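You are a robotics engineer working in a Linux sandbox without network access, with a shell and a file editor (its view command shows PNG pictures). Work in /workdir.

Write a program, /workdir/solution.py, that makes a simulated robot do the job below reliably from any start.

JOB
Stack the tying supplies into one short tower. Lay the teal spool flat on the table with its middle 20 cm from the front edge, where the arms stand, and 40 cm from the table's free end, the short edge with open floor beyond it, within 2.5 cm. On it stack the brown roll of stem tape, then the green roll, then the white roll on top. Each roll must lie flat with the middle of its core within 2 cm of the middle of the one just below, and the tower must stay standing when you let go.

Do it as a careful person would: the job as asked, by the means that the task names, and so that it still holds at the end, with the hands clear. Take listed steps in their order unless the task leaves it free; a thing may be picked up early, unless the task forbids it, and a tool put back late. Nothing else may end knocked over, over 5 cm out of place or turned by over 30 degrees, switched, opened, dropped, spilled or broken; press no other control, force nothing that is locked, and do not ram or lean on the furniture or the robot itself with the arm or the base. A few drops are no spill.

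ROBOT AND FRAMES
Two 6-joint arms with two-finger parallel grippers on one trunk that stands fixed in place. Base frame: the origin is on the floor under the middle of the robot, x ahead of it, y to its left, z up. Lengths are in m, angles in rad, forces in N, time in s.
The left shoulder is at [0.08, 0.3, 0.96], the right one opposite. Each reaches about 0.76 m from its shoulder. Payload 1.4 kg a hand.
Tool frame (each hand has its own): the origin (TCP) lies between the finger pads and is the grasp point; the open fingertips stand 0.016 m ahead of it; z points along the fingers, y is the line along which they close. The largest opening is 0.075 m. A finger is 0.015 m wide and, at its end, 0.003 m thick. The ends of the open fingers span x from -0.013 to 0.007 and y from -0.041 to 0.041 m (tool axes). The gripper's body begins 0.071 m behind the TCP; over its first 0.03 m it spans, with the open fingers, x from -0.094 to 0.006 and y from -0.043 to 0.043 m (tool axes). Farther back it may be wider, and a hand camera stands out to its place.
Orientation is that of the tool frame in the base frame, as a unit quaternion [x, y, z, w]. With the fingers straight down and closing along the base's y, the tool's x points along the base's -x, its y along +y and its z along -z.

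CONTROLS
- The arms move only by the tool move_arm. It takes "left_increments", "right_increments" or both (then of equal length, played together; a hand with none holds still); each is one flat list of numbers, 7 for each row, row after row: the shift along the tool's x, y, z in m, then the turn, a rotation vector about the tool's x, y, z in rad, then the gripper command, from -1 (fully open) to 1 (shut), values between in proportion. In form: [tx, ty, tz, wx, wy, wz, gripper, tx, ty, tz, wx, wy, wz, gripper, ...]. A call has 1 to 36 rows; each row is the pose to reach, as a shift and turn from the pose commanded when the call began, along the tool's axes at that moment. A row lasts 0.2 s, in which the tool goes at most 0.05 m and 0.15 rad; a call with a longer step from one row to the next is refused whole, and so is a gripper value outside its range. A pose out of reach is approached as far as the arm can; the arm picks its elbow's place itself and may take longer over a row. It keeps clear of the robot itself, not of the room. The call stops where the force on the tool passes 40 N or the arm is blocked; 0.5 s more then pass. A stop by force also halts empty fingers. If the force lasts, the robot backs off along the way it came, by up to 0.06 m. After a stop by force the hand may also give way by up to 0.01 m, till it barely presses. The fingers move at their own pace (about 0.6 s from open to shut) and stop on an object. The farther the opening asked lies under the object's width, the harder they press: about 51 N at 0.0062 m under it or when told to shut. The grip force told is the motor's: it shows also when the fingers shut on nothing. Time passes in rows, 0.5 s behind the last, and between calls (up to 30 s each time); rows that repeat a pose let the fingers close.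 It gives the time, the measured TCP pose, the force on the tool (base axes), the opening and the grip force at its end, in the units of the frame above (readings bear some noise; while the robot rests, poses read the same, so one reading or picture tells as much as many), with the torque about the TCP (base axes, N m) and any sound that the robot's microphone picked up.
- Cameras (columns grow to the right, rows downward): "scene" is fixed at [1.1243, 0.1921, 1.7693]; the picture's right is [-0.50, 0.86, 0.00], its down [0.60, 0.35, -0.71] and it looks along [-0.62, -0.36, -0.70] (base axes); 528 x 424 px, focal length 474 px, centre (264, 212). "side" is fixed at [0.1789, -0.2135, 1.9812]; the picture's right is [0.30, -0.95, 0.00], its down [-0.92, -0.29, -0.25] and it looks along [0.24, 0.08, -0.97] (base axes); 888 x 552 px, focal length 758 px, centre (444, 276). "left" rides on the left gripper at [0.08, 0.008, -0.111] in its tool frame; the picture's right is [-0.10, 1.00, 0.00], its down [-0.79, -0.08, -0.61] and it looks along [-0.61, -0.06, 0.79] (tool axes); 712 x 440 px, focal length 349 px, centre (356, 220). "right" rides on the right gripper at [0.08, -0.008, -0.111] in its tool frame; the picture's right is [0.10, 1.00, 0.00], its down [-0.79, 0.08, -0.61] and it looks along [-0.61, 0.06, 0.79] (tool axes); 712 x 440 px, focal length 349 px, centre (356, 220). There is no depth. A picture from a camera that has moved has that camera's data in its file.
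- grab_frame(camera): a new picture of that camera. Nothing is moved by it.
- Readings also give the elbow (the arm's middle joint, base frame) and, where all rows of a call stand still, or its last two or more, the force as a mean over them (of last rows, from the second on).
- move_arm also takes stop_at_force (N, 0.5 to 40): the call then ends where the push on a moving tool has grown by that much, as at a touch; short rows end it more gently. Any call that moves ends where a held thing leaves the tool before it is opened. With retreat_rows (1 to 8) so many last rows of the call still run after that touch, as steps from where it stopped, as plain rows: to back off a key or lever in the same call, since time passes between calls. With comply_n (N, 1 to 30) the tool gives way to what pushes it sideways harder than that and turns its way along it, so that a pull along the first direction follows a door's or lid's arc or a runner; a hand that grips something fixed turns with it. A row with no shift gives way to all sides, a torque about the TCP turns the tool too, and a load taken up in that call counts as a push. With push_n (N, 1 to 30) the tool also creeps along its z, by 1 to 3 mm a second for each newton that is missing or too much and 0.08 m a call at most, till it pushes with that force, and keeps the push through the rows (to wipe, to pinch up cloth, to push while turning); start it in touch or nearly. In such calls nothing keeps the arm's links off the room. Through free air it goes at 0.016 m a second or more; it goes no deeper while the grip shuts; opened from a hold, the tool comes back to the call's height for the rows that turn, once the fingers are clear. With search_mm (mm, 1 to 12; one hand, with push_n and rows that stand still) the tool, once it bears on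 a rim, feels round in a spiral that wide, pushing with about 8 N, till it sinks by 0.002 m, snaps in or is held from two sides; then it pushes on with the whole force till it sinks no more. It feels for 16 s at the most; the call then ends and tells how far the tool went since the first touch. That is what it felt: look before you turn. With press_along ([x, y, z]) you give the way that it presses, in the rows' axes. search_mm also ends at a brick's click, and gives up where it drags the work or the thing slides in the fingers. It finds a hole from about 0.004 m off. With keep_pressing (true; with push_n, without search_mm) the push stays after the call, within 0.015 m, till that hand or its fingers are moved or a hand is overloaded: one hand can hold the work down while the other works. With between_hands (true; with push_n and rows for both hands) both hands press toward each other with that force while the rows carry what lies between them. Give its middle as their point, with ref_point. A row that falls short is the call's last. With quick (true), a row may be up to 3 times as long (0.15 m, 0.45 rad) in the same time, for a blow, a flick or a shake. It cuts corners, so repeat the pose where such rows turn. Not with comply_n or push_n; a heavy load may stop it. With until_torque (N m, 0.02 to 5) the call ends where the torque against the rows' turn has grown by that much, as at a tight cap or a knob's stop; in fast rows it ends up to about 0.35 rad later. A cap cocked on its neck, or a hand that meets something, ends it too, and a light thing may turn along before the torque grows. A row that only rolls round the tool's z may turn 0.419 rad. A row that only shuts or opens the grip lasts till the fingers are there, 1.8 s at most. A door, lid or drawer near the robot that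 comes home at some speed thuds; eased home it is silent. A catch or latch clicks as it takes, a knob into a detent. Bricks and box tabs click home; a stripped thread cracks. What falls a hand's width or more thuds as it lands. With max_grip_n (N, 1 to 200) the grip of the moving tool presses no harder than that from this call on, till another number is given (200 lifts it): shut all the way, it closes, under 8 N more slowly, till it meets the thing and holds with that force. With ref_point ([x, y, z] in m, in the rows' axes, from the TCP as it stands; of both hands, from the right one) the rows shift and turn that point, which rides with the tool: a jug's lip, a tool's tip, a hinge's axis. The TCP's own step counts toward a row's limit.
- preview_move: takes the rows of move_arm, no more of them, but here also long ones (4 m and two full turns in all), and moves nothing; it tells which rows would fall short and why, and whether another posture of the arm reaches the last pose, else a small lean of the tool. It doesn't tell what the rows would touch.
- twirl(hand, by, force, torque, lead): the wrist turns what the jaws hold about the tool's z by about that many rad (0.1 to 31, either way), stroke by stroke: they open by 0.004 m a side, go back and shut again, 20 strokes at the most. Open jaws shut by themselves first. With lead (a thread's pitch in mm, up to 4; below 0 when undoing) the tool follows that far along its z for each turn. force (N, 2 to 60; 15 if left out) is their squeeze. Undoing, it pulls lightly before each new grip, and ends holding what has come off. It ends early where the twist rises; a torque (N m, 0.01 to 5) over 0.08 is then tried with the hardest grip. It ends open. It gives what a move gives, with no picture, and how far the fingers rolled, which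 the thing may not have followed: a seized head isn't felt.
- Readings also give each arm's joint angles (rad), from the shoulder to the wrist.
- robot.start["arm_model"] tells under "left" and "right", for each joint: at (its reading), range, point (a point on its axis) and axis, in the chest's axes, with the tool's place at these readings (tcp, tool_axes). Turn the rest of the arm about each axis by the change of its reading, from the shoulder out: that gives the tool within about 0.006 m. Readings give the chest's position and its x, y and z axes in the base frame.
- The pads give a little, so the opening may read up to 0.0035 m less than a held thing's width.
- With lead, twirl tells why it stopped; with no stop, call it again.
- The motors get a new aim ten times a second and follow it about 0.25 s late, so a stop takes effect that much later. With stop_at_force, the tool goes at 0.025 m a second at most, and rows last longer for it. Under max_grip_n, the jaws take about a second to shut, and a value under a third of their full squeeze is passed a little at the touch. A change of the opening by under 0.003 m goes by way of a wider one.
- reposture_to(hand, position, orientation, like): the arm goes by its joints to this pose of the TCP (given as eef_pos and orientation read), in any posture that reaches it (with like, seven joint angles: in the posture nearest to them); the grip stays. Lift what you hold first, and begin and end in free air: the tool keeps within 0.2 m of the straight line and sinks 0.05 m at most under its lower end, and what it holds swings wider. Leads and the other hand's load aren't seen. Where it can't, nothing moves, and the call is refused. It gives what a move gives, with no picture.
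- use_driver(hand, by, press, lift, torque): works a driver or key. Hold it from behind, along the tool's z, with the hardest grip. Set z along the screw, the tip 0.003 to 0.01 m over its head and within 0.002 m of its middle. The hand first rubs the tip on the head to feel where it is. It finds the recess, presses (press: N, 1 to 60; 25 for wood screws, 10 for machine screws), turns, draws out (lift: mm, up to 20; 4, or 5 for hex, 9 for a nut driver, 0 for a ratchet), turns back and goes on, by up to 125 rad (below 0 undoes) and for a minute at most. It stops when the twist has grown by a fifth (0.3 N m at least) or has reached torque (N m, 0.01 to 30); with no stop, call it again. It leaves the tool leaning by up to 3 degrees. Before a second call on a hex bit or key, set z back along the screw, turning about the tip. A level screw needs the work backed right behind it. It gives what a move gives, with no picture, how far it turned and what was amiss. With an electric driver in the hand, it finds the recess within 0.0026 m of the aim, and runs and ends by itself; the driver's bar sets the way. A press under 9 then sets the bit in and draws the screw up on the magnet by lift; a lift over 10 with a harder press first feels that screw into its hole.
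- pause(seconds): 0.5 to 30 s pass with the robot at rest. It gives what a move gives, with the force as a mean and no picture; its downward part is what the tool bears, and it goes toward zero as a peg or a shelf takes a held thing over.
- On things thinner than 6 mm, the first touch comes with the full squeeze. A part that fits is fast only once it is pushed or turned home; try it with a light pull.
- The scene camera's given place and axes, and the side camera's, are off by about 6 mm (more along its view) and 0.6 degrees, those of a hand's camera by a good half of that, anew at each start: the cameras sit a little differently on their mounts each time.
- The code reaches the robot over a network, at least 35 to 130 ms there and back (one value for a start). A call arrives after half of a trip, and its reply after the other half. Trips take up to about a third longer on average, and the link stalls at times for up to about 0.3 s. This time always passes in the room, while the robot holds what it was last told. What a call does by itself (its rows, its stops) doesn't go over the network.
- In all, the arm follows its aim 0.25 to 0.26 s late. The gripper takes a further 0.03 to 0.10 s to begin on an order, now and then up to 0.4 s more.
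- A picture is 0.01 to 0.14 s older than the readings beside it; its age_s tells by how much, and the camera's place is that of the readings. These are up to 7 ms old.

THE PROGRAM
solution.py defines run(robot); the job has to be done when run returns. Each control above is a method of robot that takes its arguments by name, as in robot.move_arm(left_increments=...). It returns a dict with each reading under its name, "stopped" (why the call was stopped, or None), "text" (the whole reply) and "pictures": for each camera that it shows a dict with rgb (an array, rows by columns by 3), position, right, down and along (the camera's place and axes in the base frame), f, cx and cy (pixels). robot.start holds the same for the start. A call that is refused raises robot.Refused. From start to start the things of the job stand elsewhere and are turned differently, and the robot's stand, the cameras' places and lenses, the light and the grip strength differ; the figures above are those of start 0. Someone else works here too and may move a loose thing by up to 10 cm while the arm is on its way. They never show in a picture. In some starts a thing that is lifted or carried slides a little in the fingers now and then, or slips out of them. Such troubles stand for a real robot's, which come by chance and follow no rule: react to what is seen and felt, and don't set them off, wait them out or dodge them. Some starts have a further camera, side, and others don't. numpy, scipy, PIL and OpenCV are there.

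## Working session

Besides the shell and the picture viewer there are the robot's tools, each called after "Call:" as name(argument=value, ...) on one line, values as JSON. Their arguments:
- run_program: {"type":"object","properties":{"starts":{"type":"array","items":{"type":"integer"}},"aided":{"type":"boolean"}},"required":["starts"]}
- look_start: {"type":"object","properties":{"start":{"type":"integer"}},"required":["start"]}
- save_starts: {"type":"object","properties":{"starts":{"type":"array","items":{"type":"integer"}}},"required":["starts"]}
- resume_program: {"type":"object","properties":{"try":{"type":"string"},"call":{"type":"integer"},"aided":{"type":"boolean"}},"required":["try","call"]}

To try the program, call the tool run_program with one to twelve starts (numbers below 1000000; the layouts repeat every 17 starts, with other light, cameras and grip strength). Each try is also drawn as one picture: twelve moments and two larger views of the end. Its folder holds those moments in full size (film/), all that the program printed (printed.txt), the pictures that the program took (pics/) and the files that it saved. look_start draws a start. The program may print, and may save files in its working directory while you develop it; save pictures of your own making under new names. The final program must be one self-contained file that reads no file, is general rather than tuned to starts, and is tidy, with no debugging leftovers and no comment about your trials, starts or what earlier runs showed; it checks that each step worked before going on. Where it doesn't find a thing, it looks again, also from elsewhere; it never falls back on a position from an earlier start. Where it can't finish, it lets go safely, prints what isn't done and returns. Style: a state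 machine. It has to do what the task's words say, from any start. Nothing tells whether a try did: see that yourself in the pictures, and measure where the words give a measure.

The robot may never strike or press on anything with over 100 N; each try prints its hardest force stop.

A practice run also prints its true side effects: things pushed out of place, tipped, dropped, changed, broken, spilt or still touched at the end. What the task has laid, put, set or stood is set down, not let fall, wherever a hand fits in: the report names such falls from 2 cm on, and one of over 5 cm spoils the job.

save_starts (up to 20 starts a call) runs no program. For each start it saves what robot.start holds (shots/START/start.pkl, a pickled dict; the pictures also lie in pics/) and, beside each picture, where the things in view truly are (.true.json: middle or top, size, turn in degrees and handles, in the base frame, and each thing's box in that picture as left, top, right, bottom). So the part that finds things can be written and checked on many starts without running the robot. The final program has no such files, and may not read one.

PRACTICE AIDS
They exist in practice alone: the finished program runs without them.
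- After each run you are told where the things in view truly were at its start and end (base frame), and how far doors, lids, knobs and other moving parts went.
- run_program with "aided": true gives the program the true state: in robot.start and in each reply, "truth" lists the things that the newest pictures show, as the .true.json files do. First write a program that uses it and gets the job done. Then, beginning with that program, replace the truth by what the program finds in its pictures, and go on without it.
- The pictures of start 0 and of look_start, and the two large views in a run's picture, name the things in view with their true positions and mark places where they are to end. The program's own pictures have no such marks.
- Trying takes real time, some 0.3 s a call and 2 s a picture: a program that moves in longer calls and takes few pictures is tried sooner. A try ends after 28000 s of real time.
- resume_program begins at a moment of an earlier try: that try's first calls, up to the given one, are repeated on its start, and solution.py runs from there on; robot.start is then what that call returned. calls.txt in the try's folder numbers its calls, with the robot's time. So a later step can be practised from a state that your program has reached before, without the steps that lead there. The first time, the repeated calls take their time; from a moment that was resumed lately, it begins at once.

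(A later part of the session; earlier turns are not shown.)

```bash
cd /workdir && cat src/c_arm.py src/d_plan.py
```

```text
# ---------------------------------------------------------------- the arms

OPEN, SHUT = -1.0, 1.0
GRIP_FORCE = 25
TIP = np.array([0.0066, 0.0, 0.016])            # tool frame: the fingers' lowest edge when they lean forward
WRIST = np.array([-0.044, 0.0, -0.2403])        # tool frame: the first joint of the wrist
HAND_CAMERA = np.array([0.08, 0.0, -0.111])
LONGEST_STRETCH = 0.508                         # from the shoulder to the wrist
LEANS = np.radians(np.arange(33, 53))           # from the best liked to the farthest reaching
ROW_TURN = 0.12


class Trouble(Exception):
    """A step didn't work as it should."""


def hand_axes(yaw, lean):
    """The tool's axes when the hand faces yaw and its fingers lean forward from straight down."""
    return turn(yaw * UP) @ turn((0.0, -lean, 0.0)) @ np.diag([-1.0, 1.0, -1.0])


def facing(axes):
    return unit(flat(axes[:, 2] - axes[:, 0]))


def finger_edges(opening):
    """Points and tangents along the fingertips' edges, in the tool frame."""
    edges = [((-0.0053, 0.0, 0.016), (-0.028, 0.0, -0.014), 14), ((0.0066, 0.0, 0.016), (-0.0053, 0.0, 0.016), 5),
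             ((0.0066, 0.0026, 0.016), (0.0066, 0.0057, -0.001), 14),
             ((0.0066, 0.0003, 0.016), (0.0066, 0.0023, 0.016), 3)]
    points = np.vstack([np.linspace(start, end, 2 * count + 1)[1::2] for start, end, count in edges])
    tangents = np.vstack([np.tile(np.subtract(end, start), (count, 1)) for start, end, count in edges])
    points[:, 1] += opening / 2
    return np.vstack([points, points * (1, -1, 1)]), unit(np.vstack([tangents, tangents * (1, -1, 1)]))


def gripper_bodies(opening):
    """The corners of convex bodies that cover the fingers and the gripper, in the tool frame."""
    sections = [lattice((back, 0.0076), (opening / 2 - 0.001, opening / 2 + thickness), (z,)).reshape(-1, 3)
                for back, thickness, z in ((-0.0065, 0.004, 0.017), (-0.021, 0.008, -0.002), (-0.062, 0.042, -0.062))]
    finger = [np.vstack(sections[:2]), np.vstack(sections[1:])]
    palm = lattice((-0.094, 0.008), (-0.08, 0.08), (-0.1, -0.058)).reshape(-1, 3)
    return finger + [part * (1, -1, 1) for part in finger] + [palm]


class Arm:
    """One arm. Its poses are those of the fingertips, corrected by what its camera has shown."""

    def __init__(self, robot, side):
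        self.robot, self.side, self.reading = robot, side, robot.start
        joints = np.array(robot.start["arm_model"][side]["point"]) + robot.start["chest position"]
        self.pivot, self.shoulder_offset = at_height(joints[0], joints[1][2]), apart(joints[0], joints[1])
        self.outward = np.sign(self.pivot[1])
        self.grip = OPEN
        self.aim, self.aim_axes = self.read("eef_pos"), self.read_axes
        self.level, self.bias, self.corrected = np.eye(3), np.zeros(3), False
        self.camera_error = None

    def read(self, name):
        return np.array(self.reading[f"{self.side}_{name}"], float)

    @property
    def read_axes(self):
        return Rotation.from_quat(self.read("orientation")).as_matrix()

    @property
    def axes(self):
        return self.level @ self.read_axes

    @property
    def centre(self):
        return self.read("eef_pos") + self.bias

    @property
    def tip(self):
        return self.centre + self.axes @ TIP

    @property
    def opening(self):
        return float(self.read("opening"))

    def bearing(self, point):
        way = point - self.pivot
        return np.arctan2(way[1], way[0])

    def least_lean(self, tip, yaw):
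        """The steepest of the usual leans with which the arm reaches this point, or infinity."""
        for lean in LEANS:
            wrist = tip - self.bias + self.level.T @ hand_axes(yaw, lean) @ (WRIST - TIP) - self.pivot
            if np.hypot(apart(wrist, 0) - self.shoulder_offset, wrist[2]) < LONGEST_STRETCH:
                return lean
        return np.inf

    def axes_towards(self, tip):
        """The hand's axes for reaching straight out to this point."""
        yaw = self.bearing(tip)
        return hand_axes(yaw, min(self.least_lean(tip, yaw), LEANS[-1]))

    def go(self, *poses, pace=0.035, onward=False):
        """Go through (tip, axes) poses in straight lines, pace metres a row.

        The soft joints leave the hand behind its aim. An onward move keeps that lag, so that a
        short step is made in full and a push stays.
        """
        lag = self.read("eef_pos") - self.aim if onward else 0.0
        path = [(self.aim, self.aim_axes)]
        for tip, axes in poses:
            start, start_axes = path[-1]
            way = tip - axes @ TIP - self.bias - lag - start
            swing = Rotation.from_matrix(self.level.T @ axes @ start_axes.T).as_rotvec()
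            count = int(max(np.linalg.norm(way) / pace, np.linalg.norm(swing) / ROW_TURN)) + 1
            path += [(start + way * share, turn(swing * share) @ start_axes)
                     for share in np.arange(1, count + 1) / count]
        for first in range(1, len(path), 36):
            if not self.send(path[first:first + 36]):
                break

    def send(self, path, **options):
        """Play one row for each aim of the path. Returns whether the last one was within reach."""
        rows = [(*(self.aim_axes.T @ (aim - self.aim)), *Rotation.from_matrix(self.aim_axes.T @ axes).as_rotvec(),
                 self.grip) for aim, axes in path]
        self.reading = self.robot.move_arm(**{f"{self.side}_increments": np.ravel(rows).tolist()}, **options)
        self.aim, self.aim_axes = path[-1]
        missed = re.findall(r"row (\d+)", "".join(re.findall(r"out of reach.*", self.reading["text"])))
        fell_short = str(len(path)) in missed
        if fell_short or self.reading["stopped"]:
            self.aim, self.aim_axes = self.read("eef_pos"), self.read_axes
        if self.reading["stopped"]:
            raise Trouble(f"the {self.side} arm was stopped: {self.reading['stopped']}")
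        return not fell_short

    def settle(self, tip, axes, tolerance=0.0015, pace=0.015):
        """Go to a pose and take up what the joints' friction leaves of the way."""
        self.go((tip, axes), pace=pace)
        for _ in range(4):
            if np.linalg.norm(tip - self.tip) < tolerance:
                return
            if np.linalg.norm(tip - self.tip + self.aim - self.read("eef_pos")) > 0.028:
                raise Trouble(f"the {self.side} hand is held up")
            self.go((tip, axes), pace=pace, onward=True)

    def set_grip(self, grip):
        self.grip = grip
        self.send([(self.aim, self.aim_axes)] * 2, max_grip_n=GRIP_FORCE)

    def look(self):
        """A view from the hand's camera with the gripper masked."""
        picture = self.robot.grab_frame(camera=self.side)["pictures"][self.side]
        view = View(picture)
        mount = self.read_axes.T @ (view.origin - self.read("eef_pos"))
        view.origin, view.axes = self.centre + self.axes @ mount, view.axes @ self.level.T
        if self.camera_error is None and self.grip == OPEN:
            self.find_fingertips(view)
        if self.camera_error is not None:
            view.origin = view.origin - self.axes @ self.camera_error
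        for body in gripper_bodies(self.opening):
            view.hide(self.centre + body @ self.axes.T)
        return view

    def find_fingertips(self, view):
        """Learn how the camera sits on its mount from where it shows the fingertips."""
        points, tangents = finger_edges(self.opening)
        points, tangents = self.centre + points @ self.axes.T, tangents @ self.axes.T
        shifts = lattice(steps(0.008, 0.0005), steps(0.008, 0.0005), steps(0.008, 0.002)).reshape(-1, 3) @ view.axes
        rough = view.best_shift(points, tangents, shifts)[0]
        shift, quality = view.fit(lambda values: (points + values, tangents), rough, (0.02,) * 3, (2, 1.5, 1.5))
        if quality > 0.6:
            self.camera_error = self.axes.T @ shift

    def correct(self, seen, known):
        """Take on the correction under which a disc just seen lies as it is known to."""
        levelling = turn_onto(seen.normal, known.normal)
        self.bias = self.bias + known.top - self.centre - levelling @ (seen.top - self.centre)
        self.level, self.corrected = levelling @ self.level, True


# ---------------------------------------------------------------- planning

CELL = 0.005
WANTED_GAP = 0.025                              # kept free round a thing that is slid, where there is room
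HOLE_DEPTH = 0.007                              # how deep the shut fingertips go into a disc's hole
FLAT = np.radians(7)                            # a disc that slopes more leans on something
BLOCKED = 1e4

# The hand's low parts in the tool frame with their radii: the open fingers' outer edges and the camera.
LOW_PARTS = np.array([(0.0066, 0.04, 0.016, 0.001), (-0.005, 0.04, 0.016, 0.001), (0.0066, 0.043, 0.0, 0.001),
                      (0.0066, 0.052, -0.025, 0.001), (0.0066, 0.078, -0.06, 0.001), (*HAND_CAMERA, 0.016)])
LOW_PARTS = np.vstack([LOW_PARTS, LOW_PARTS * (1, -1, 1, 1)])


class Bench:
    """The bench's top round the spool's spot: its edges, and where pictures have shown it bare."""

    def __init__(self, spot, forward, end_side):
        self.spot = spot
        offsets = lattice(steps(0.22, CELL), steps(0.45, CELL))
        self.cells = spot + offsets @ np.array([heading(forward), heading(forward + np.pi / 2)])
        self.to_edge = np.minimum(FROM_FRONT_EDGE + offsets[..., 0], FROM_FREE_END - end_side * offsets[..., 1])
        self.bare, self.to_clutter = {}, None

    def note(self, camera, view, discs):
        """Mark as bare what this view shows in the bench's colour or as one of the job's own discs."""
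        pixels = view.pixels(self.cells)
        colour = view.median_colour(self.cells[(apart(self.cells, self.spot) < 0.2) & (self.to_edge > 0)])
        self.bare[camera] = view.shows(pixels) & (like_bench(view.colours(pixels), colour)
                                                  | ~view.without(discs, 0.008).shows(pixels))
        bare = np.any(list(self.bare.values()), axis=0) | (self.to_edge < 0.015)
        self.to_clutter = ndimage.distance_transform_edt(bare) * CELL

    def nearest_cell(self, point):
        return np.unravel_index(apart(self.cells, point).argmin(), self.to_edge.shape)

    def gaps(self, shape, others):
        """The room round a disc on each cell: to other discs and the edges, and to the clutter."""
        gaps = [apart(self.cells, other.top) - other.shape.radius - shape.radius for other in others]
        return np.min(gaps + [self.to_edge - 0.6 * shape.radius], axis=0), self.to_clutter - shape.radius

    def route(self, arm, disc, others, end_costs):
        """The cheapest way for an arm to slide a disc: its cost, its points and its narrowest gap."""
        start = self.nearest_cell(disc.top)
        gaps, clutter_gaps = self.gaps(disc.shape, others)
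        stretch = apart(self.cells, arm.pivot)
        costs = (1 + 30 * np.maximum(1 - gaps / WANTED_GAP, 0) ** 2 + 50 * np.maximum(stretch - 0.58, 0)
                 + 30 * np.clip(1 - clutter_gaps / WANTED_GAP, 0, 1.2) ** 2
                 + BLOCKED * ((gaps < min(0.003, gaps[start] - 0.001)) | (stretch > 0.665) | (stretch < 0.22)))
        numbers = np.arange(costs.size).reshape(costs.shape)
        hops = ((0, 1), (1, 0), (1, 1), (1, -1), (1, 2), (2, 1), (1, -2), (2, -1))
        froms = np.tile(numbers[2:-2, 2:-2].ravel(), (len(hops), 1))
        tos = froms + (np.array(hops) @ (costs.shape[1], 1))[:, None]
        weights = np.linalg.norm(hops, axis=1)[:, None] * (costs.flat[froms] + costs.flat[tos]) / 2
        graph = sparse.csr_matrix((weights.ravel(), (froms.ravel(), tos.ravel())), shape=(costs.size, costs.size))
        totals, previous = dijkstra(graph, directed=False, indices=numbers[start], return_predecessors=True)
        totals = totals + end_costs.ravel()
        way = [totals.argmin()]
        while previous[way[0]] >= 0:
            way.insert(0, previous[way[0]])
        cost = totals[way[-1]] if len(way) > 1 else np.inf
        return cost, self.cells.reshape(-1, 3)[way], np.minimum(gaps, clutter_gaps).flat[way].min()


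def hand_gap(tip, axes, discs):
    """How far the open hand keeps from these discs, beside or above them."""
    points, radii = tip + (LOW_PARTS[:, :3] - TIP) @ axes.T, LOW_PARTS[:, 3]
    return min((np.maximum(apart(points, disc.top) - disc.shape.radius, points[:, 2] - disc.top[2]) - radii).min()
               for disc in discs)


def grip_point(roll, yaw):
    """Where the fingertips go to grip a roll across its middle."""
    return roll.bottom - 0.002 * heading(yaw) + 0.0015 * UP


def plan_grip(arms, bench, roll, others, foot):
    """The best (arm, axes) to pick up a roll and set it down at foot, or None."""
    options = []
    for arm in arms:
        lean_there = arm.least_lean(foot + 0.01 * UP, arm.bearing(foot))
        for offset in np.radians(steps(50, 10)):
            yaw = arm.bearing(roll.top) + offset
            tip = grip_point(roll, yaw)
            lean = max(arm.least_lean(tip, yaw), lean_there - np.radians(4))
            if lean > np.radians(49) or apart(tip, arm.pivot) < 0.25:
                continue
            axes = hand_axes(yaw, lean)
            gap = min(hand_gap(tip - back * (heading(yaw) - 0.9 * UP), axes, others) for back in (0.0, 0.01, 0.02))
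            clutter_gap = min(bench.to_clutter[bench.nearest_cell(tip + side * axes[:, 1])] for side in (-0.04, 0.04))
            if gap > 0.004:
                cost = 0.3 * abs(offset) + lean + 40 * max(0.014 - gap, 0) + 25 * max(0.012 - clutter_gap, 0)
                options.append((cost + 0.3 * apart(tip, arm.pivot), arm, axes))
    return min(options, key=lambda option: option[0])[1:] if options else None


def agreed(values, tolerance=0.012):
    """The mean of the two closest values if they agree, else NaN."""
    values = np.sort([value for value in values if np.isfinite(value)])
    if len(values) < 2 or np.diff(values).min() > tolerance:
        return np.nan
    first = np.diff(values).argmin()
    return values[first:first + 2].mean()
```

```bash
cd /workdir && cat src/e_job.py
```

```text
# ---------------------------------------------------------------- the job

MOST_SETBACKS = 12
MOST_DECISIONS = 25
TRAVEL_HEIGHT = 0.10                            # of the fingertips over the bench
CARRY_GAP = 0.013                               # between a carried roll and what it passes over


class State(Enum):
    SURVEY = auto()                             # find the things from afar
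    DECIDE = auto()                             # choose the next step from how the things lie
    SLIDE = auto()                              # slide a disc with the fingertips in its hole
    PICK = auto()                               # grip a roll and lift it
    STACK = auto()                              # set the held roll on the tower
    SET_ASIDE = auto()                          # set the held roll on a bare part of the bench
    INSPECT = auto()                            # measure the tower from near
    RECOVER = auto()                            # get the hand clear after a setback
    DONE = auto()
    GIVE_UP = auto()


@dataclass
class Step:
    """What is being done: with which thing and arm, along which route or with which grip."""
    kind: str
    arm: Arm
    route: np.ndarray = None
    axes: np.ndarray = None
    then: State = State.SURVEY


class Job:
    def __init__(self, robot):
        self.robot = robot
        self.arms = [Arm(robot, side) for side in ("left", "right")]
        self.cameras = [camera for camera in ("side", "scene") if camera in robot.start["pictures"]]
        self.camera_shifts = {}                 # bring the fixed cameras into line with the first one
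        self.height = USUAL_BENCH_HEIGHT
        self.bench = None
        self.things = {}                        # the discs by kind, as last seen
        self.misses = dict.fromkeys(SHAPES, 0)  # how often in a row a hand didn't find each where it was seen
        self.step = None
        self.load = None                        # the held roll in the tool frame
        self.spool_slides = self.decisions = 0

    def run(self):
        actions = {State.SURVEY: self.survey, State.DECIDE: self.decide, State.SLIDE: self.slide,
                   State.PICK: self.pick, State.STACK: self.stack, State.SET_ASIDE: self.set_aside,
                   State.INSPECT: self.inspect, State.RECOVER: self.recover}
        state, setbacks = State.SURVEY, 0
        while state not in (State.DONE, State.GIVE_UP):
            try:
                state = actions[state]()
            except (Trouble, self.robot.Refused) as trouble:
                print(f"Setback in {state.name}: {trouble}")
                setbacks += 1
                state = State.RECOVER if setbacks < MOST_SETBACKS else State.GIVE_UP
        if state is State.GIVE_UP:
            self.let_go()
        self.report()

    # ------------------------------------------------------------ what is known

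    def others(self, kind):
        return [disc for other, disc in self.things.items() if other != kind]

    def raised(self):
        """The rolls that don't lie flat on the bench, the lowest first."""
        kinds = [kind for kind, disc in self.things.items() if disc.bottom[2] > self.height + 0.003]
        return sorted(kinds, key=lambda kind: self.things[kind].top[2])

    def tower(self, tolerance=CORE_AIM):
        """The spool and the rolls that lie on it as they should."""
        tower = ["spool"]
        for kind in STACK_ORDER:
            roll, below = self.things.get(kind), self.things[tower[-1]]
            if (roll is None or roll.slope > FLAT or abs(roll.bottom[2] - below.top[2]) > 0.004
                    or apart(roll.top, below.top) > tolerance):
                break
            tower.append(kind)
        return tower

    def summit(self):
        return max(disc.top[2] for disc in self.things.values())

    def held(self):
        arm = self.step.arm
        return Disc(ROLL, arm.centre + arm.axes @ self.load.top, arm.axes @ self.load.normal)

    def note_load(self, roll):
        arm = self.step.arm
        self.load = Disc(ROLL, arm.axes.T @ (roll.top - arm.centre), arm.axes.T @ roll.normal)

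    def note_spool(self, spool):
        """Take on the spool's place, and move along what is known to lie on it."""
        for kind in self.raised() if "spool" in self.things else ():
            self.things[kind].top = self.things[kind].top + spool.top - self.things["spool"].top
        self.things["spool"] = spool

    # ------------------------------------------------------------ SURVEY

    def survey(self):
        found, views = self.look_from_afar()
        doubted = [kind for kind, count in self.misses.items() if count % 3 == 2]
        found = {kind: disc for kind, disc in found.items() if kind not in doubted}
        if "spool" in found:
            self.note_spool(found["spool"])
        for kind in STACK_ORDER:
            clear = kind in found and not self.overlaps_spool(found[kind])
            if clear or kind not in self.raised():
                self.things.pop(kind, None)
            if clear:
                self.things[kind] = found[kind]
        if "spool" not in found and not self.raised():
            self.things.pop("spool", None)
        if self.bench is None:
            self.search(["spool"], views)
            self.find_spot(views)
        elif "spool" in self.things and len(self.things) < len(SHAPES):
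            self.read_tower(self.nearest_arm(self.things["spool"].top))
        self.search(SHAPES, views)
        for camera, view in views.items():
            self.bench.note(camera, view, self.things.values())
        return State.DECIDE

    def overlaps_spool(self, roll):
        return "spool" in self.things and apart(roll.top, self.things["spool"].top) < SPOOL.radius + ROLL.radius - 0.008

    def look_from_afar(self):
        """What the fixed cameras show with the arms out of the way, and their views."""
        self.park(*self.arms)
        found, views = {}, {}
        for camera in self.cameras:
            view = views[camera] = View(self.robot.grab_frame(camera=camera)["pictures"][camera])
            if self.bench is None and not found:
                self.gauge_height(view)
            seen = find_far_discs(view, np.array([0.5, 0.0, self.height]))
            shared = [found[kind].top - seen[kind].top for kind in seen if kind in found]
            if shared and camera not in self.camera_shifts:
                self.camera_shifts[camera] = flat(np.median(shared, axis=0))
            shift = self.camera_shifts.get(camera, 0.0)
            view.origin = view.origin + shift
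            for kind, disc in seen.items():
                found.setdefault(kind, replace(disc, top=disc.top + shift))
        return found, views

    def gauge_height(self, view):
        """Take the bench's height from the spool's size in a picture, where it is clearly not the usual one."""
        for height in USUAL_BENCH_HEIGHT + np.array([0.0, -0.08, 0.08, -0.16, 0.16]):
            spool = find_far_discs(view, np.array([0.5, 0.0, height])).get("spool")
            if spool:
                gauged = fit_flat_disc(view, spool, height_spread=0.2).bottom[2]
                self.height = gauged if abs(gauged - USUAL_BENCH_HEIGHT) > 0.035 else USUAL_BENCH_HEIGHT
                return

    def look_from_above(self, arm, point, turned=0.0):
        """A wide view of the bench round a point, from a raised hand."""
        yaw = arm.bearing(point)
        tip = arm.pivot + np.clip(apart(point, arm.pivot) - 0.2, 0.21, 0.36) * heading(yaw)
        self.make_way(arm)
        arm.go((at_height(tip, self.height + 0.18), hand_axes(yaw + turned, np.radians(22))))
        return arm.look()

    def search(self, kinds, views):
        """Look for those of these things that are still missing with the hands' cameras."""
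        for ahead, aside in ((0.45, 0.12), (0.45, -0.12), (0.62, 0.15), (0.62, -0.15), (0.45, 0.33), (0.45, -0.33)):
            missing = [kind for kind in kinds if kind not in self.things]
            if not missing:
                return
            point = np.array([ahead, aside, self.height])
            arm = self.nearest_arm(point)
            view = views[arm.side] = self.look_from_above(arm, point)
            for kind in missing:
                top = point + SHAPES[kind].height * UP
                disc = find_near_disc(view, kind, Disc(SHAPES[kind], top, UP), 0.22, self.height)
                if disc:
                    self.things[kind] = Disc(disc.shape, at_height(disc.top, top[2]), UP)
        missing = [kind for kind in kinds if kind not in self.things]
        if missing:
            raise Trouble(f"can't find: {', '.join(missing)}")

    def find_spot(self, views):
        """Measure the spool's way to its spot in view after view, until two of them agree."""
        spool, arm = self.things["spool"], self.nearest_arm(self.things["spool"].top)
        ways = [self.way_to_spot(views[camera]) for camera in self.cameras]
        for turned in np.radians((0, 25, -25)):
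            if len(ways) > 1 and np.isfinite([agreed(values) for values in np.array(ways).T[:2]]).all():
                break
            view = self.look_from_above(arm, spool.top, turned)
            seen = find_near_disc(view, "spool", spool, 0.07, self.height)
            if seen:
                view.line_up(seen, spool)
                views[arm.side] = view
                ways.append(self.way_to_spot(view))
        if len(ways) > len(self.cameras) and apart(self.look_from_afar()[0].get("spool", spool).top, spool.top) > 0.006:
            raise Trouble("the spool was moved while the bench was measured")
        ways = np.array(ways)
        if not np.isfinite(ways[:, 1]).any():
            raise Trouble("can't see the bench's edges")
        ahead, aside = (agreed(values) if np.isfinite(agreed(values)) else np.nanmedian(values) for values in ways.T[:2])
        forward = ways[np.argmax(np.abs(ways[:, 0] - ahead) <= 0.007), 2]
        spot = spool.bottom + ahead * heading(forward) + aside * heading(forward + np.pi / 2)
        self.bench = Bench(spot, forward, ways[np.nanargmin(np.abs(ways[:, 1] - aside)), 3])

    def way_to_spot(self, view):
        """By one view: how far ahead and to the left the spot lies, which way is ahead, and the free end's side."""
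        forward, to_front, to_end = measure_bench(view.without(self.things.values(), 0.008), self.things["spool"].bottom)
        return FROM_FRONT_EDGE - to_front, to_end - np.sign(to_end) * FROM_FREE_END, forward, np.sign(to_end)

    # ------------------------------------------------------------ DECIDE

    def decide(self):
        self.decisions += 1
        if self.decisions > MOST_DECISIONS:
            return State.GIVE_UP
        settled = self.raised() or self.spool_slides >= 3
        on_spot = apart(self.things["spool"].top, self.bench.spot) < (SPOT_LIMIT - 0.005 if settled else SPOT_AIM)
        tower = self.tower() if on_spot else ["spool"]
        due = STACK_ORDER[len(tower) - 1:][:1] if on_spot else ()
        strays = [kind for kind in self.raised() if kind not in tower]
        if strays and self.things[strays[-1]].slope > FLAT:
            return self.plan_slide_aside(strays[-1])
        if strays and tuple(strays) != due:
            return self.plan_pick(strays[-1], self.resting_place(strays[-1]), State.SET_ASIDE)
        if not on_spot:
            return self.plan_spool_slide()
        if due:
            return self.plan_pick(due[0], self.things[tower[-1]].top, State.STACK)
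        self.park(*self.arms)
        return State.DONE

    def plan_pick(self, kind, foot, then):
        grip = plan_grip(self.arms, self.bench, self.things[kind], self.others(kind), foot)
        if grip is None:
            return self.plan_slide_aside(kind)
        self.step = Step(kind, grip[0], axes=grip[1], then=then)
        return State.PICK

    def plan_route(self, kind, end_costs):
        """Make the cheapest slide of a thing the next step, and return its narrowest gap."""
        routes = [(*self.bench.route(arm, self.things[kind], self.others(kind), end_costs), arm) for arm in self.arms]
        cost, route, gap, arm = min(routes, key=lambda option: option[0])
        self.step = Step(kind, arm, route=route)
        return gap if np.isfinite(cost) else -np.inf

    def plan_spool_slide(self):
        """Slide the spool to its spot, unless a roll has to make way first."""
        spot, spool = self.bench.spot, self.things["spool"]
        gap = self.plan_route("spool", 100 * apart(self.bench.cells, spot) / CELL)
        gaps = {kind: apart_from_line(self.things[kind].top, spool.top, spot) - SPOOL.radius - ROLL.radius
                for kind in STACK_ORDER}
        nearest = min(gaps, key=gaps.get)
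        if gaps[nearest] < 0.008 and (gap < 0.005 or apart(self.step.route[-1], spot) > CELL):
            return self.plan_slide_aside(nearest)
        self.spool_slides += 1
        return State.SLIDE if np.isfinite(gap) else State.GIVE_UP

    def plan_slide_aside(self, kind):
        return State.SLIDE if np.isfinite(self.plan_route(kind, self.resting_costs(kind))) else State.GIVE_UP

    def resting_costs(self, kind):
        """How badly each cell suits a roll: it should be roomy, in easy reach and out of the spool's way."""
        cells, spot = self.bench.cells, self.bench.spot
        gaps = np.minimum(*self.bench.gaps(ROLL, self.others(kind)))
        gaps = np.minimum(gaps, apart_from_line(cells, self.things["spool"].top, spot) - SPOOL.radius - ROLL.radius)
        stretch = apart(cells, self.nearest_arm(spot).pivot)
        lacks = (0.03 - gaps, stretch - 0.57, 0.3 - stretch, 0.03 - apart(cells, self.things[kind].top))
        return 200 * np.maximum(lacks, 0).sum(axis=0) / CELL

    def resting_place(self, kind):
        costs = self.resting_costs(kind) + apart(self.bench.cells, self.things[kind].top) / CELL
        return self.bench.cells.reshape(-1, 3)[costs.argmin()]

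    # ------------------------------------------------------------ SLIDE

    def slide(self):
        kind, arm = self.step.kind, self.step.arm
        axes = arm.axes_towards(self.things[kind].top + 0.01 * UP)
        if not self.sight(axes):
            return State.DECIDE
        disc = self.things[kind]
        arm.set_grip(SHUT)
        hole = disc.top - 0.002 * facing(axes)
        for height in (0.012, 0.004):
            arm.settle(hole + height * UP, axes)
            self.track()
        if apart(arm.tip, hole) > 0.002:
            arm.settle(hole + 0.004 * UP, axes)
        for _ in range(2):
            arm.go((hole - HOLE_DEPTH * UP, axes), pace=0.005, onward=True)
        self.track()
        if arm.tip[2] > hole[2] - HOLE_DEPTH / 2:
            raise Trouble(f"the fingertips didn't get into the hole of the {NAMES[kind]}")

        seat = (disc.shape.height - HOLE_DEPTH) * UP
        route = ndimage.uniform_filter1d(self.step.route, 3, axis=0, mode="nearest")[1:-1]
        end = self.step.route[-1]
        arm.go(*[(point + seat, arm.axes_towards(point + seat)) for point in (*route, end)], pace=0.012, onward=True)
        self.things[kind] = disc = self.slid_disc()
        if apart(disc.top, end) > 0.003:
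            arm.go((arm.tip + flat(end - disc.top), arm.axes), pace=0.005, onward=True)
            self.things[kind] = self.slid_disc()
        arm.go((arm.tip + 0.03 * UP - 0.005 * facing(arm.axes), arm.axes), pace=0.01)
        arm.set_grip(OPEN)
        return State.SURVEY

    def slid_disc(self):
        """The disc that the fingertips are in, as the hand's camera shows it."""
        kind, arm = self.step.kind, self.step.arm
        shape = SHAPES[kind]
        disc = follow_disc(arm.look(), Disc(shape, at_height(arm.tip, self.height + shape.height), UP))
        if disc is None:
            raise Trouble(f"the {NAMES[kind]} didn't follow the fingertips")
        return Disc(shape, at_height(disc.top, self.height + shape.height), UP)

    # ------------------------------------------------------------ PICK, STACK and SET_ASIDE

    def pick(self):
        kind, arm, axes = self.step.kind, self.step.arm, self.step.axes
        if not self.sight(axes):
            return State.DECIDE
        roll, ahead = self.things[kind], facing(axes)
        tip = grip_point(roll, np.arctan2(ahead[1], ahead[0]))
        arm.settle(tip - 0.02 * ahead + 0.018 * UP, axes, tolerance=0.003)
        self.track()
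        for _ in range(2):
            arm.settle(tip, axes, pace=0.008)
            self.track()
            if np.linalg.norm(arm.tip - tip) < 0.0035:
                break
        if np.linalg.norm(arm.tip - tip) > 0.006:
            raise Trouble(f"the fingers didn't get round the {NAMES[kind]}")
        arm.set_grip(SHUT)
        if not self.grips_roll(arm):
            raise Trouble(f"the fingers didn't close on the {NAMES[kind]}")
        self.note_load(roll)
        return self.step.then

    @staticmethod
    def grips_roll(arm):
        return arm.grip == SHUT and -0.008 < arm.opening - 2 * ROLL.radius < 0.003

    def stack(self):
        kind, arm = self.step.kind, self.step.arm
        below = self.things[("spool", *STACK_ORDER)[STACK_ORDER.index(kind)]]
        axes = self.carry(below.top)
        view, spool = self.check_load(), replace(self.things["spool"], covered=True)
        seen = find_near_disc(view, "spool", spool, 0.04, self.height)
        if seen is None or abs(seen.top[2] - spool.top[2]) > 0.012:
            raise Trouble("the spool isn't where it was")
        arm.correct(seen, spool)
        self.set_down(below.top, axes)
        return State.INSPECT

    def set_aside(self):
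        foot = self.resting_place(self.step.kind)
        self.set_down(foot, self.carry(foot))
        return State.SURVEY

    def carry(self, foot):
        """Carry the held roll to just short of foot: low, and up only where the tower is near.

        Returns the hand's axes for setting the roll down.
        """
        kind, arm = self.step.kind, self.step.arm
        others, start = self.others(kind), self.held().bottom
        tall = [disc for disc in others if disc.top[2] > self.height + SPOOL.height + 0.003]
        low = max(self.height + SPOOL.height, start[2]) + CARRY_GAP
        high = max([low] + [disc.top[2] + CARRY_GAP for disc in tall])
        arm.settle(self.tip_for(at_height(start, low), arm.axes), arm.axes, tolerance=0.005)

        axes = self.levelling_axes(foot)
        end, start_axes = foot - 0.03 * facing(axes), arm.axes
        swing = Rotation.from_matrix(axes @ start_axes.T).as_rotvec()
        for share in np.linspace(0, 1, 41):
            gate, gate_axes = start + share * (end - start), turn(share * swing) @ start_axes
            if any(apart_from_line(disc.top, gate, gate + gate_axes @ (HAND_CAMERA - TIP)) < 0.11
                   for disc in (*tall, self.things["spool"])):
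                break
        arm.go((self.tip_for(at_height(gate, low), gate_axes), gate_axes), pace=0.025)
        self.check_load()
        arm.settle(self.tip_for(at_height(gate, high), gate_axes), gate_axes, tolerance=0.004)
        axes = self.levelling_axes(foot)
        arm.go((self.tip_for(at_height(end, high), axes), axes), pace=0.02, onward=True)
        return axes

    def levelling_axes(self, foot):
        """The hand's axes at foot that hold the roll as level as the arm's reach allows."""
        arm = self.step.arm
        yaw, level_lean = arm.bearing(foot), np.arctan2(-self.load.normal[0], -self.load.normal[2])
        least = arm.least_lean(foot + 0.008 * UP, yaw)
        return hand_axes(yaw, np.clip(level_lean, min(least, LEANS[-1]) if least > LEANS[0] else np.radians(20), LEANS[-1]))

    def tip_for(self, foot, axes):
        """Where the fingertips are when the held roll's lowest point is level with foot and its middle over it."""
        roll = Disc(ROLL, axes @ (self.load.top - TIP), axes @ self.load.normal)
        return foot - roll.bottom + ROLL.radius * np.sin(roll.slope) * UP

    def check_load(self):
        """See how the roll sits in the fingers now. Returns the view with the roll masked."""
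        kind, arm = self.step.kind, self.step.arm
        view = arm.look()
        roll = self.grips_roll(arm) and (follow_disc(view, self.held())
                                         or find_near_disc(view, kind, self.held(), 0.03, self.height))
        if not roll:
            raise Trouble(f"the {NAMES[kind]} isn't in the fingers as it was")
        self.note_load(roll)
        return view.without([roll], 0.002)

    def set_down(self, foot, axes):
        """Lower the held roll straight onto foot, let go and rise."""
        kind, arm = self.step.kind, self.step.arm
        tip = self.tip_for(foot, axes)
        arm.settle(tip + 0.01 * UP, axes, tolerance=0.0025)
        for _ in range(2):
            if arm.tip[2] > tip[2] + 0.0005:
                arm.go((at_height(arm.tip, tip[2] - 0.002), axes), pace=0.005, onward=True)
        self.things[kind] = Disc(ROLL, at_height(self.held().top, foot[2] + ROLL.height), UP)
        self.load = None
        arm.set_grip(OPEN)
        arm.go((arm.tip + 0.028 * UP - 0.01 * facing(axes), axes), pace=0.01)

    # ------------------------------------------------------------ INSPECT

    def inspect(self):
        self.read_tower(self.step.arm)
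        return State.SURVEY

    def read_tower(self, arm):
        """Measure from near how the rolls lie on the spool; forget what isn't there."""
        spool = replace(self.things["spool"], covered=True)
        summit = at_height(spool.top, self.summit())
        self.hover(arm, summit, arm.axes_towards(summit))
        view = arm.look()
        seen = find_near_disc(view, "spool", spool, 0.06, self.height)
        if seen is None:
            self.things = {kind: disc for kind, disc in self.things.items() if kind not in ("spool", *self.raised())}
            return
        view.line_up(seen, spool)
        covered = False
        for kind in [kind for kind in STACK_ORDER if kind not in self.things] + self.raised()[::-1]:
            known = self.things.pop(kind, None)
            if covered and known:
                roll = follow_covered_disc(view, known) or known
                roll = replace(roll, covered=False)
            else:
                roll = find_near_disc(view, kind, known or Disc(ROLL, summit, UP), 0.09, self.height)
            if roll:
                self.things[kind] = self.seated(roll)
                covered |= apart(roll.top, spool.top) < 0.05 and roll.bottom[2] > spool.top[2]+ 0.004
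                view = view.without([roll], 0.001)

    def seated(self, roll):
        """A roll that lies nearly flat, put exactly on the nearest level that there is to lie on."""
        levels = self.height + np.array([0.0, ROLL.height, *(SPOOL.height + ROLL.height * np.arange(3))])
        if roll.slope > FLAT:
            return roll
        return Disc(ROLL, at_height(roll.top, levels[np.abs(levels - roll.bottom[2]).argmin()] + ROLL.height), UP)

    # ------------------------------------------------------------ moving and looking with the hands

    def nearest_arm(self, point):
        return min(self.arms, key=lambda arm: apart(arm.pivot, point))

    def rise(self, arm):
        climb = self.height + TRAVEL_HEIGHT - arm.tip[2]
        if climb > 0.02:
            first = min(climb, 0.03)
            back = heading(arm.bearing(arm.tip)) * (1.0 if apart(arm.tip, arm.pivot) > 0.4 else 0.2)
            arm.go((arm.tip + first * (UP - 0.3 * back), arm.axes), (arm.tip + climb * (UP - 0.6 * back), arm.axes),
                   pace=0.025)

    def park(self, *arms):
        for arm in arms:
            yaw = arm.outward * np.radians(40)
            tip = at_height(arm.pivot + 0.27 * heading(yaw), self.height + TRAVEL_HEIGHT + 0.015)
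            if np.linalg.norm(arm.tip - tip) > 0.06:
                self.rise(arm)
                arm.go((tip, hand_axes(yaw, np.radians(30))), pace=0.045)

    def make_way(self, arm):
        self.park(*(other for other in self.arms if other is not arm))

    def hover(self, arm, point, axes):
        """Bring the hand to where its camera has a good look at this point."""
        height = max(point[2] + 0.047, self.summit() + 0.035)
        tip = at_height(point - (height - point[2] - 0.007) * facing(axes), height)
        if apart(arm.tip, tip) > 0.07:
            self.make_way(arm)
            self.rise(arm)
            entry = at_height(tip - 0.04 * facing(axes), max(self.height + TRAVEL_HEIGHT, height))
            arm.go((entry, axes), pace=0.045)
        arm.go((tip, axes), pace=0.025)

    def sight(self, axes):
        """Hover by the step's thing and line the arm up with it. Returns False if it lies at another slope or height."""
        kind, arm = self.step.kind, self.step.arm
        known = self.things[kind]
        self.hover(arm, known.top, axes)
        seen = find_near_disc(arm.look(), kind, known, 0.055, self.height)
        self.misses[kind] = 0 if seen else self.misses[kind] + 1
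        if seen is None:
            raise Trouble(f"the {NAMES[kind]} isn't where it was")
        if (arm.corrected and kind != "spool"
                and (angle_between(seen.normal, known.normal) > FLAT or abs(seen.top[2] - known.top[2]) > 0.009)):
            self.things[kind] = self.seated(seen)
            if np.linalg.norm(self.things[kind].top[2] - known.top[2]) > 0.002 or self.things[kind].slope > FLAT:
                return False
        first_look = not any(other.corrected for other in self.arms)
        arm.correct(seen, known)
        if first_look:
            for other in self.arms:
                other.bias = at_height(arm.bias, other.bias[2])
        elif apart(seen.top, known.top) > 0.025:
            raise Trouble(f"the {NAMES[kind]} has been moved")
        return True

    def track(self):
        """Line the arm up with the step's thing once more, from closer."""
        kind, arm = self.step.kind, self.step.arm
        seen = follow_disc(arm.look(), self.things[kind])
        if seen is None:
            raise Trouble(f"the {NAMES[kind]} has been moved")
        arm.correct(seen, self.things[kind])

    # ------------------------------------------------------------ RECOVER and the end

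    def recover(self):
        """Set down a roll that is still held; else open the hand and rise."""
        if self.load and self.grips_roll(self.step.arm):
            return State.SET_ASIDE
        if self.load:
            self.things.pop(self.step.kind, None)
            self.load = None
        for arm in self.arms:
            if self.grips_roll(arm) or arm.opening > 0.02:
                arm.set_grip(OPEN)
            self.rise(arm)
            if arm.grip == SHUT:
                arm.set_grip(OPEN)
        return State.SURVEY

    def let_go(self):
        """Lower whatever is still held until it rests, and get the hands clear."""
        try:
            if self.load and self.grips_roll(self.step.arm):
                bottom = self.held().bottom
                under = [disc.top[2] for disc in self.others(self.step.kind)
                         if apart(disc.top, bottom) < disc.shape.radius + ROLL.radius]
                self.set_down(at_height(bottom, max([self.height] + under)), self.step.arm.axes)
            self.recover()
            self.park(*self.arms)
        except (Trouble, self.robot.Refused) as trouble:
            print(f"Couldn't get the hands clear: {trouble}")

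    def report(self):
        known = self.bench is not None and "spool" in self.things
        tower = self.tower(CORE_LIMIT) if known else []
        undone = [f"the {NAMES[kind]} isn't stacked" for kind in STACK_ORDER if kind not in tower]
        if not known or apart(self.things["spool"].top, self.bench.spot) > SPOT_LIMIT:
            undone.insert(0, "the spool isn't on its spot")
        print(f"Not done: {'; '.join(undone)}." if undone else "Done: the tower stands on its spot.")


def run(robot):
    Job(robot).run()
```

```bash
cd /workdir && cat dev/hooks.py dev/rp.py dev/data.py dev/t4.py dev/crop.py; ls; ls runs dev
```

```text
# ================================================================ development hooks
import pickle as _pickle, time as _time
np.set_printoptions(precision=4, suppress=True, linewidth=200)
_LOG, _CALLS, _PICS = [], [], []
_print = print
def _log(*a): _LOG.append(" ".join(str(x) for x in a))
def print(*a): _print(*a); _log(*a)
def _mm(v): return (np.asarray(v) * 1e3).round(1)
def _wrap_state(name):
    f = getattr(Job, name)
    def g(self):
        _log("==", name, self.step and (self.step.kind, self.step.arm.side), "t", max(a.reading["time_s"] for a in self.arms))
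        r = f(self)
        if name in ("survey", "inspect"):
            _log("   things", {k: (d.top.round(4).tolist(), round(float(np.degrees(d.slope)), 1)) for k, d in self.things.items()}, "spot", self.bench and self.bench.spot)
        if name == "decide" and self.step and self.step.route is not None and r is State.SLIDE:
            _log("   route", self.step.kind, self.step.route[::max(1, len(self.step.route) // 6), :2].round(3).tolist(), self.step.route[-1])
        if name == "decide" and r is State.PICK:
            a = self.step.axes; _log("   grip yaw off %.0f lean %.0f" % (np.degrees(np.arctan2(facing(a)[1], facing(a)[0]) - self.step.arm.bearing(self.things[self.step.kind].top)), np.degrees(angle_between(a[:, 2], -UP))))
        return r
    setattr(Job, name, g)
for _n in "survey decide slide pick stack set_aside inspect recover".split(): _wrap_state(_n)
_send = Arm.send
def _send2(self, path, **o):
    try: return _send(self, path, **o)
    finally:
        want = path[-1][0] + self.bias + self.level @ path[-1][1] @ TIP
        extra = [l for l in self.reading["text"].split("\n") if not l.startswith(("left_", "right_", "chest", "time", "left joints", "right joints"))]
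        _log("     ", self.side[0], len(path), "t", self.reading["time_s"], "tip", self.tip, "lag", _mm(self.tip - want), "F", self.read("contact_force"), "op", self.opening, *extra)
Arm.send = _send2
_view_init = View.__init__
def _view_init2(self, picture):
    _view_init(self, picture); self.number = len(_PICS); _PICS.append({k: v for k, v in picture.items()})
View.__init__ = _view_init2
def _wrap_fit(name, pos):
    f = globals()[name]
    def g(view, *a):
        r = f(view, *a); d = a[pos]
        _CALLS.append((name, view.number, view.origin.copy(), view.axes.copy(), np.packbits(view.open), [(vars(x) | {"shape": x.shape == ROLL}) if isinstance(x, Disc) else x for x in a], r and (vars(r) | {"shape": r.shape == ROLL})))
        _log("    *", len(_CALLS) - 1, name, "pic", view.number, a[0] if pos else "", "None" if r is None else "d %s slope %.1f q %.2f" % (_mm(r.top - d.top), np.degrees(angle_between(r.normal, d.normal)), r.quality))
        return r
    globals()[name] = g
_wrap_fit("find_near_disc", 1); _wrap_fit("follow_disc", 0); _wrap_fit("follow_covered_disc", 0)
_way = Job.way_to_spot
def _way2(self, view):
    r = _way(self, view); _log("   way", view.number, np.array(r)); return r
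Job.way_to_spot = _way2
def run(robot):
    job = Job(robot)
    if NO_SIDE: job.cameras = ["scene"]
    try: job.run()
    finally:
        _log("bias", [(_mm(a.bias), a.camera_error is not None and _mm(a.camera_error)) for a in job.arms])
        open("log.txt", "w").write("\n".join(_LOG) + "\n")
        _pickle.dump((_PICS, _CALLS), open("dump.pkl", "wb"))
import pickle,sys,numpy as np
from PIL import Image
exec(''.join(open(f'/workdir/src/{f}.py').read() for f in ('a_head','b_vision','c_arm','d_plan','e_job')))
np.set_printoptions(precision=4,suppress=True,linewidth=200)
def load(run): return pickle.load(open(f'/workdir/runs/{run}/dump.pkl','rb'))
def undisc(x): return Disc(**(x|{'shape':ROLL if x['shape'] else SPOOL})) if isinstance(x,dict) else x
def call(D,n):
    name,num,o,ax,mask,args,r=D[1][n]; v=View(D[0][num]); v.origin,v.axes=o,ax
    v.open=np.unpackbits(mask)[:v.open.size].reshape(v.open.shape); v.rgb=D[0][num]['rgb']
    return name,v,[undisc(a) for a in args],undisc(r)
def draw(v,discs,zoom=1,box=None):
    im=cv2.resize((v.rgb*(0.5+0.5*v.open[...,None])).astype(np.uint8),None,fx=zoom,fy=zoom)
    for d,c in zip(discs,[(255,0,0),(255,255,0),(255,0,255),(0,255,255)]*5):
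        if d is None: continue
        o,val=disc_outline(v,d)
        for u in v.pixels(o(val)[0]): cv2.circle(im,tuple(((u+0.5)*zoom).astype(int).tolist()),1,c,-1)
    return im if box is None else im[box[1]*zoom:box[3]*zoom,box[0]*zoom:box[2]*zoom]
import pickle, glob, json, numpy as np
KINDS=['spool','brown','green','white']
def label(things):
    out={}; tapes=[t for t in things if t['name']=='stem tape']
    for t in things:
        if t['name']=='trim spool': out['spool']=t
    if len(tapes)==3:
        for k,t in zip(KINDS[1:],tapes): out[k]=t
    for t in things:
        if t['name']=='bouquet table': out['table']=t
    return out
def fixed():
    for i in sorted(int(d.split('/')[-1]) for d in glob.glob('/workdir/shots/*')):
        s=pickle.load(open(f'/workdir/shots/{i}/start.pkl','rb'))
        T=label(json.load(open(f'/workdir/shots/{i}/pics/000_scene.true.json'))['things'])
        for c in [c for c in ('scene','side') if c in s['pictures']]:
            p=dict(s['pictures'][c]); p['cam']=c; p['id']=f's{i}{c}'; p['T']=T; yield p
    for p in logged():
        if p['cam'] in ('scene','side'): yield p
def logged():
    for f in sorted(glob.glob('/workdir/runs/003_*/log.pkl')):
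        log=pickle.load(open(f,'rb')); T0=label(log[1]['truth']); T1=label(log[-1]['truth'])
        for j,p in enumerate(log):
            T=dict(T0)
            for k in KINDS:
                if k in T1 and any(t.get('centre')==T1[k]['centre'] for t in p['truth']): T[k]=T1[k]
            p['T']=T; p['id']=f.split('/')[-2][9:]+f"_{j}{p['cam']}{p['tag']}"; yield p
def hand():
    return [p for p in logged() if p['cam'] in('left','right')]
import sys,time; sys.path.insert(0,'/workdir/dev')
from data import *
exec(open('/workdir/src/a_head.py').read()+open('/workdir/src/b_vision.py').read())
E=[];t0=time.time();Q={}
for p in fixed():
    v=View(p); F=find_far_discs(v,np.array([0.5,0,0.9])); T=p['T']; msg=''
    for k in KINDS:
        if k not in F: msg+=f' no {k}'
        elif k in T:
            Q.setdefault(k,[]).append(F[k].quality)
            if apart(F[k].top,T[k]['centre'])>0.035: msg+=f' wrong {k} {F[k].top.round(2)} {F[k].quality:.2f}'
    if 'spool' in F:
        m=measure_bench(v,F['spool'].bottom); c=T['spool']['centre']; tb=T['table']['top']
        e=np.array([np.degrees(m[0]),1e3*(m[1]-(c[0]-tb[0]+0.27)),1e3*(m[2]-(tb[1]+0.45-c[1]))]); E.append(e)
        if not (np.abs(e)<[1.5,7,7]).all(): msg+=f' bench {e.round(1)}'
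    if msg: print(p['id'],msg)
E=np.array(E); print(np.nanmedian(E,0),np.nanpercentile(np.abs(E),[50,90,100],axis=0).round(1),(time.time()-t0)/len(E))
print({k:np.percentile(q,[0,10,50]).round(2) for k,q in Q.items()})
import sys
from PIL import Image, ImageDraw
d=sys.argv[1]; import glob
fs=[glob.glob(f'{d}/pics/{int(n):03d}_*.png')[0] for n in sys.argv[2:]]
cols=min(4,len(fs)); W=Image.new('RGB',(cols*400,(len(fs)+cols-1)//cols*300))
for k,f in enumerate(fs):
    im=Image.open(f).convert('RGB'); cx,cy=im.width//2,im.height//2
    im=im.crop((cx-200,cy-210,cx+200,cy+90)); ImageDraw.Draw(im).text((3,3),f.split('/')[-1],fill=(255,255,0)); W.paste(im,(k%cols*400,k//cols*300))
W.save('/tmp/a.png')
build.sh
dev
pics
runs
shots
solution.py
src
start0
dev:
crop.py
data.py
exlib.py
hooks.py
kin.py
lay.py
mont.py
rp.py
t1.py
t10.py
t2.py
t3.py
t4.py
t5.py
t6.py
t7.py
t8.py
t9.py
vis.py
x1.py
x2.py

runs:
002_start0
003_start10
003_start11
003_start14
003_start15
003_start3
003_start5
003_start6
003_start7
005_start15
005_start8
006_start0
007_start102
007_start103
007_start108
```

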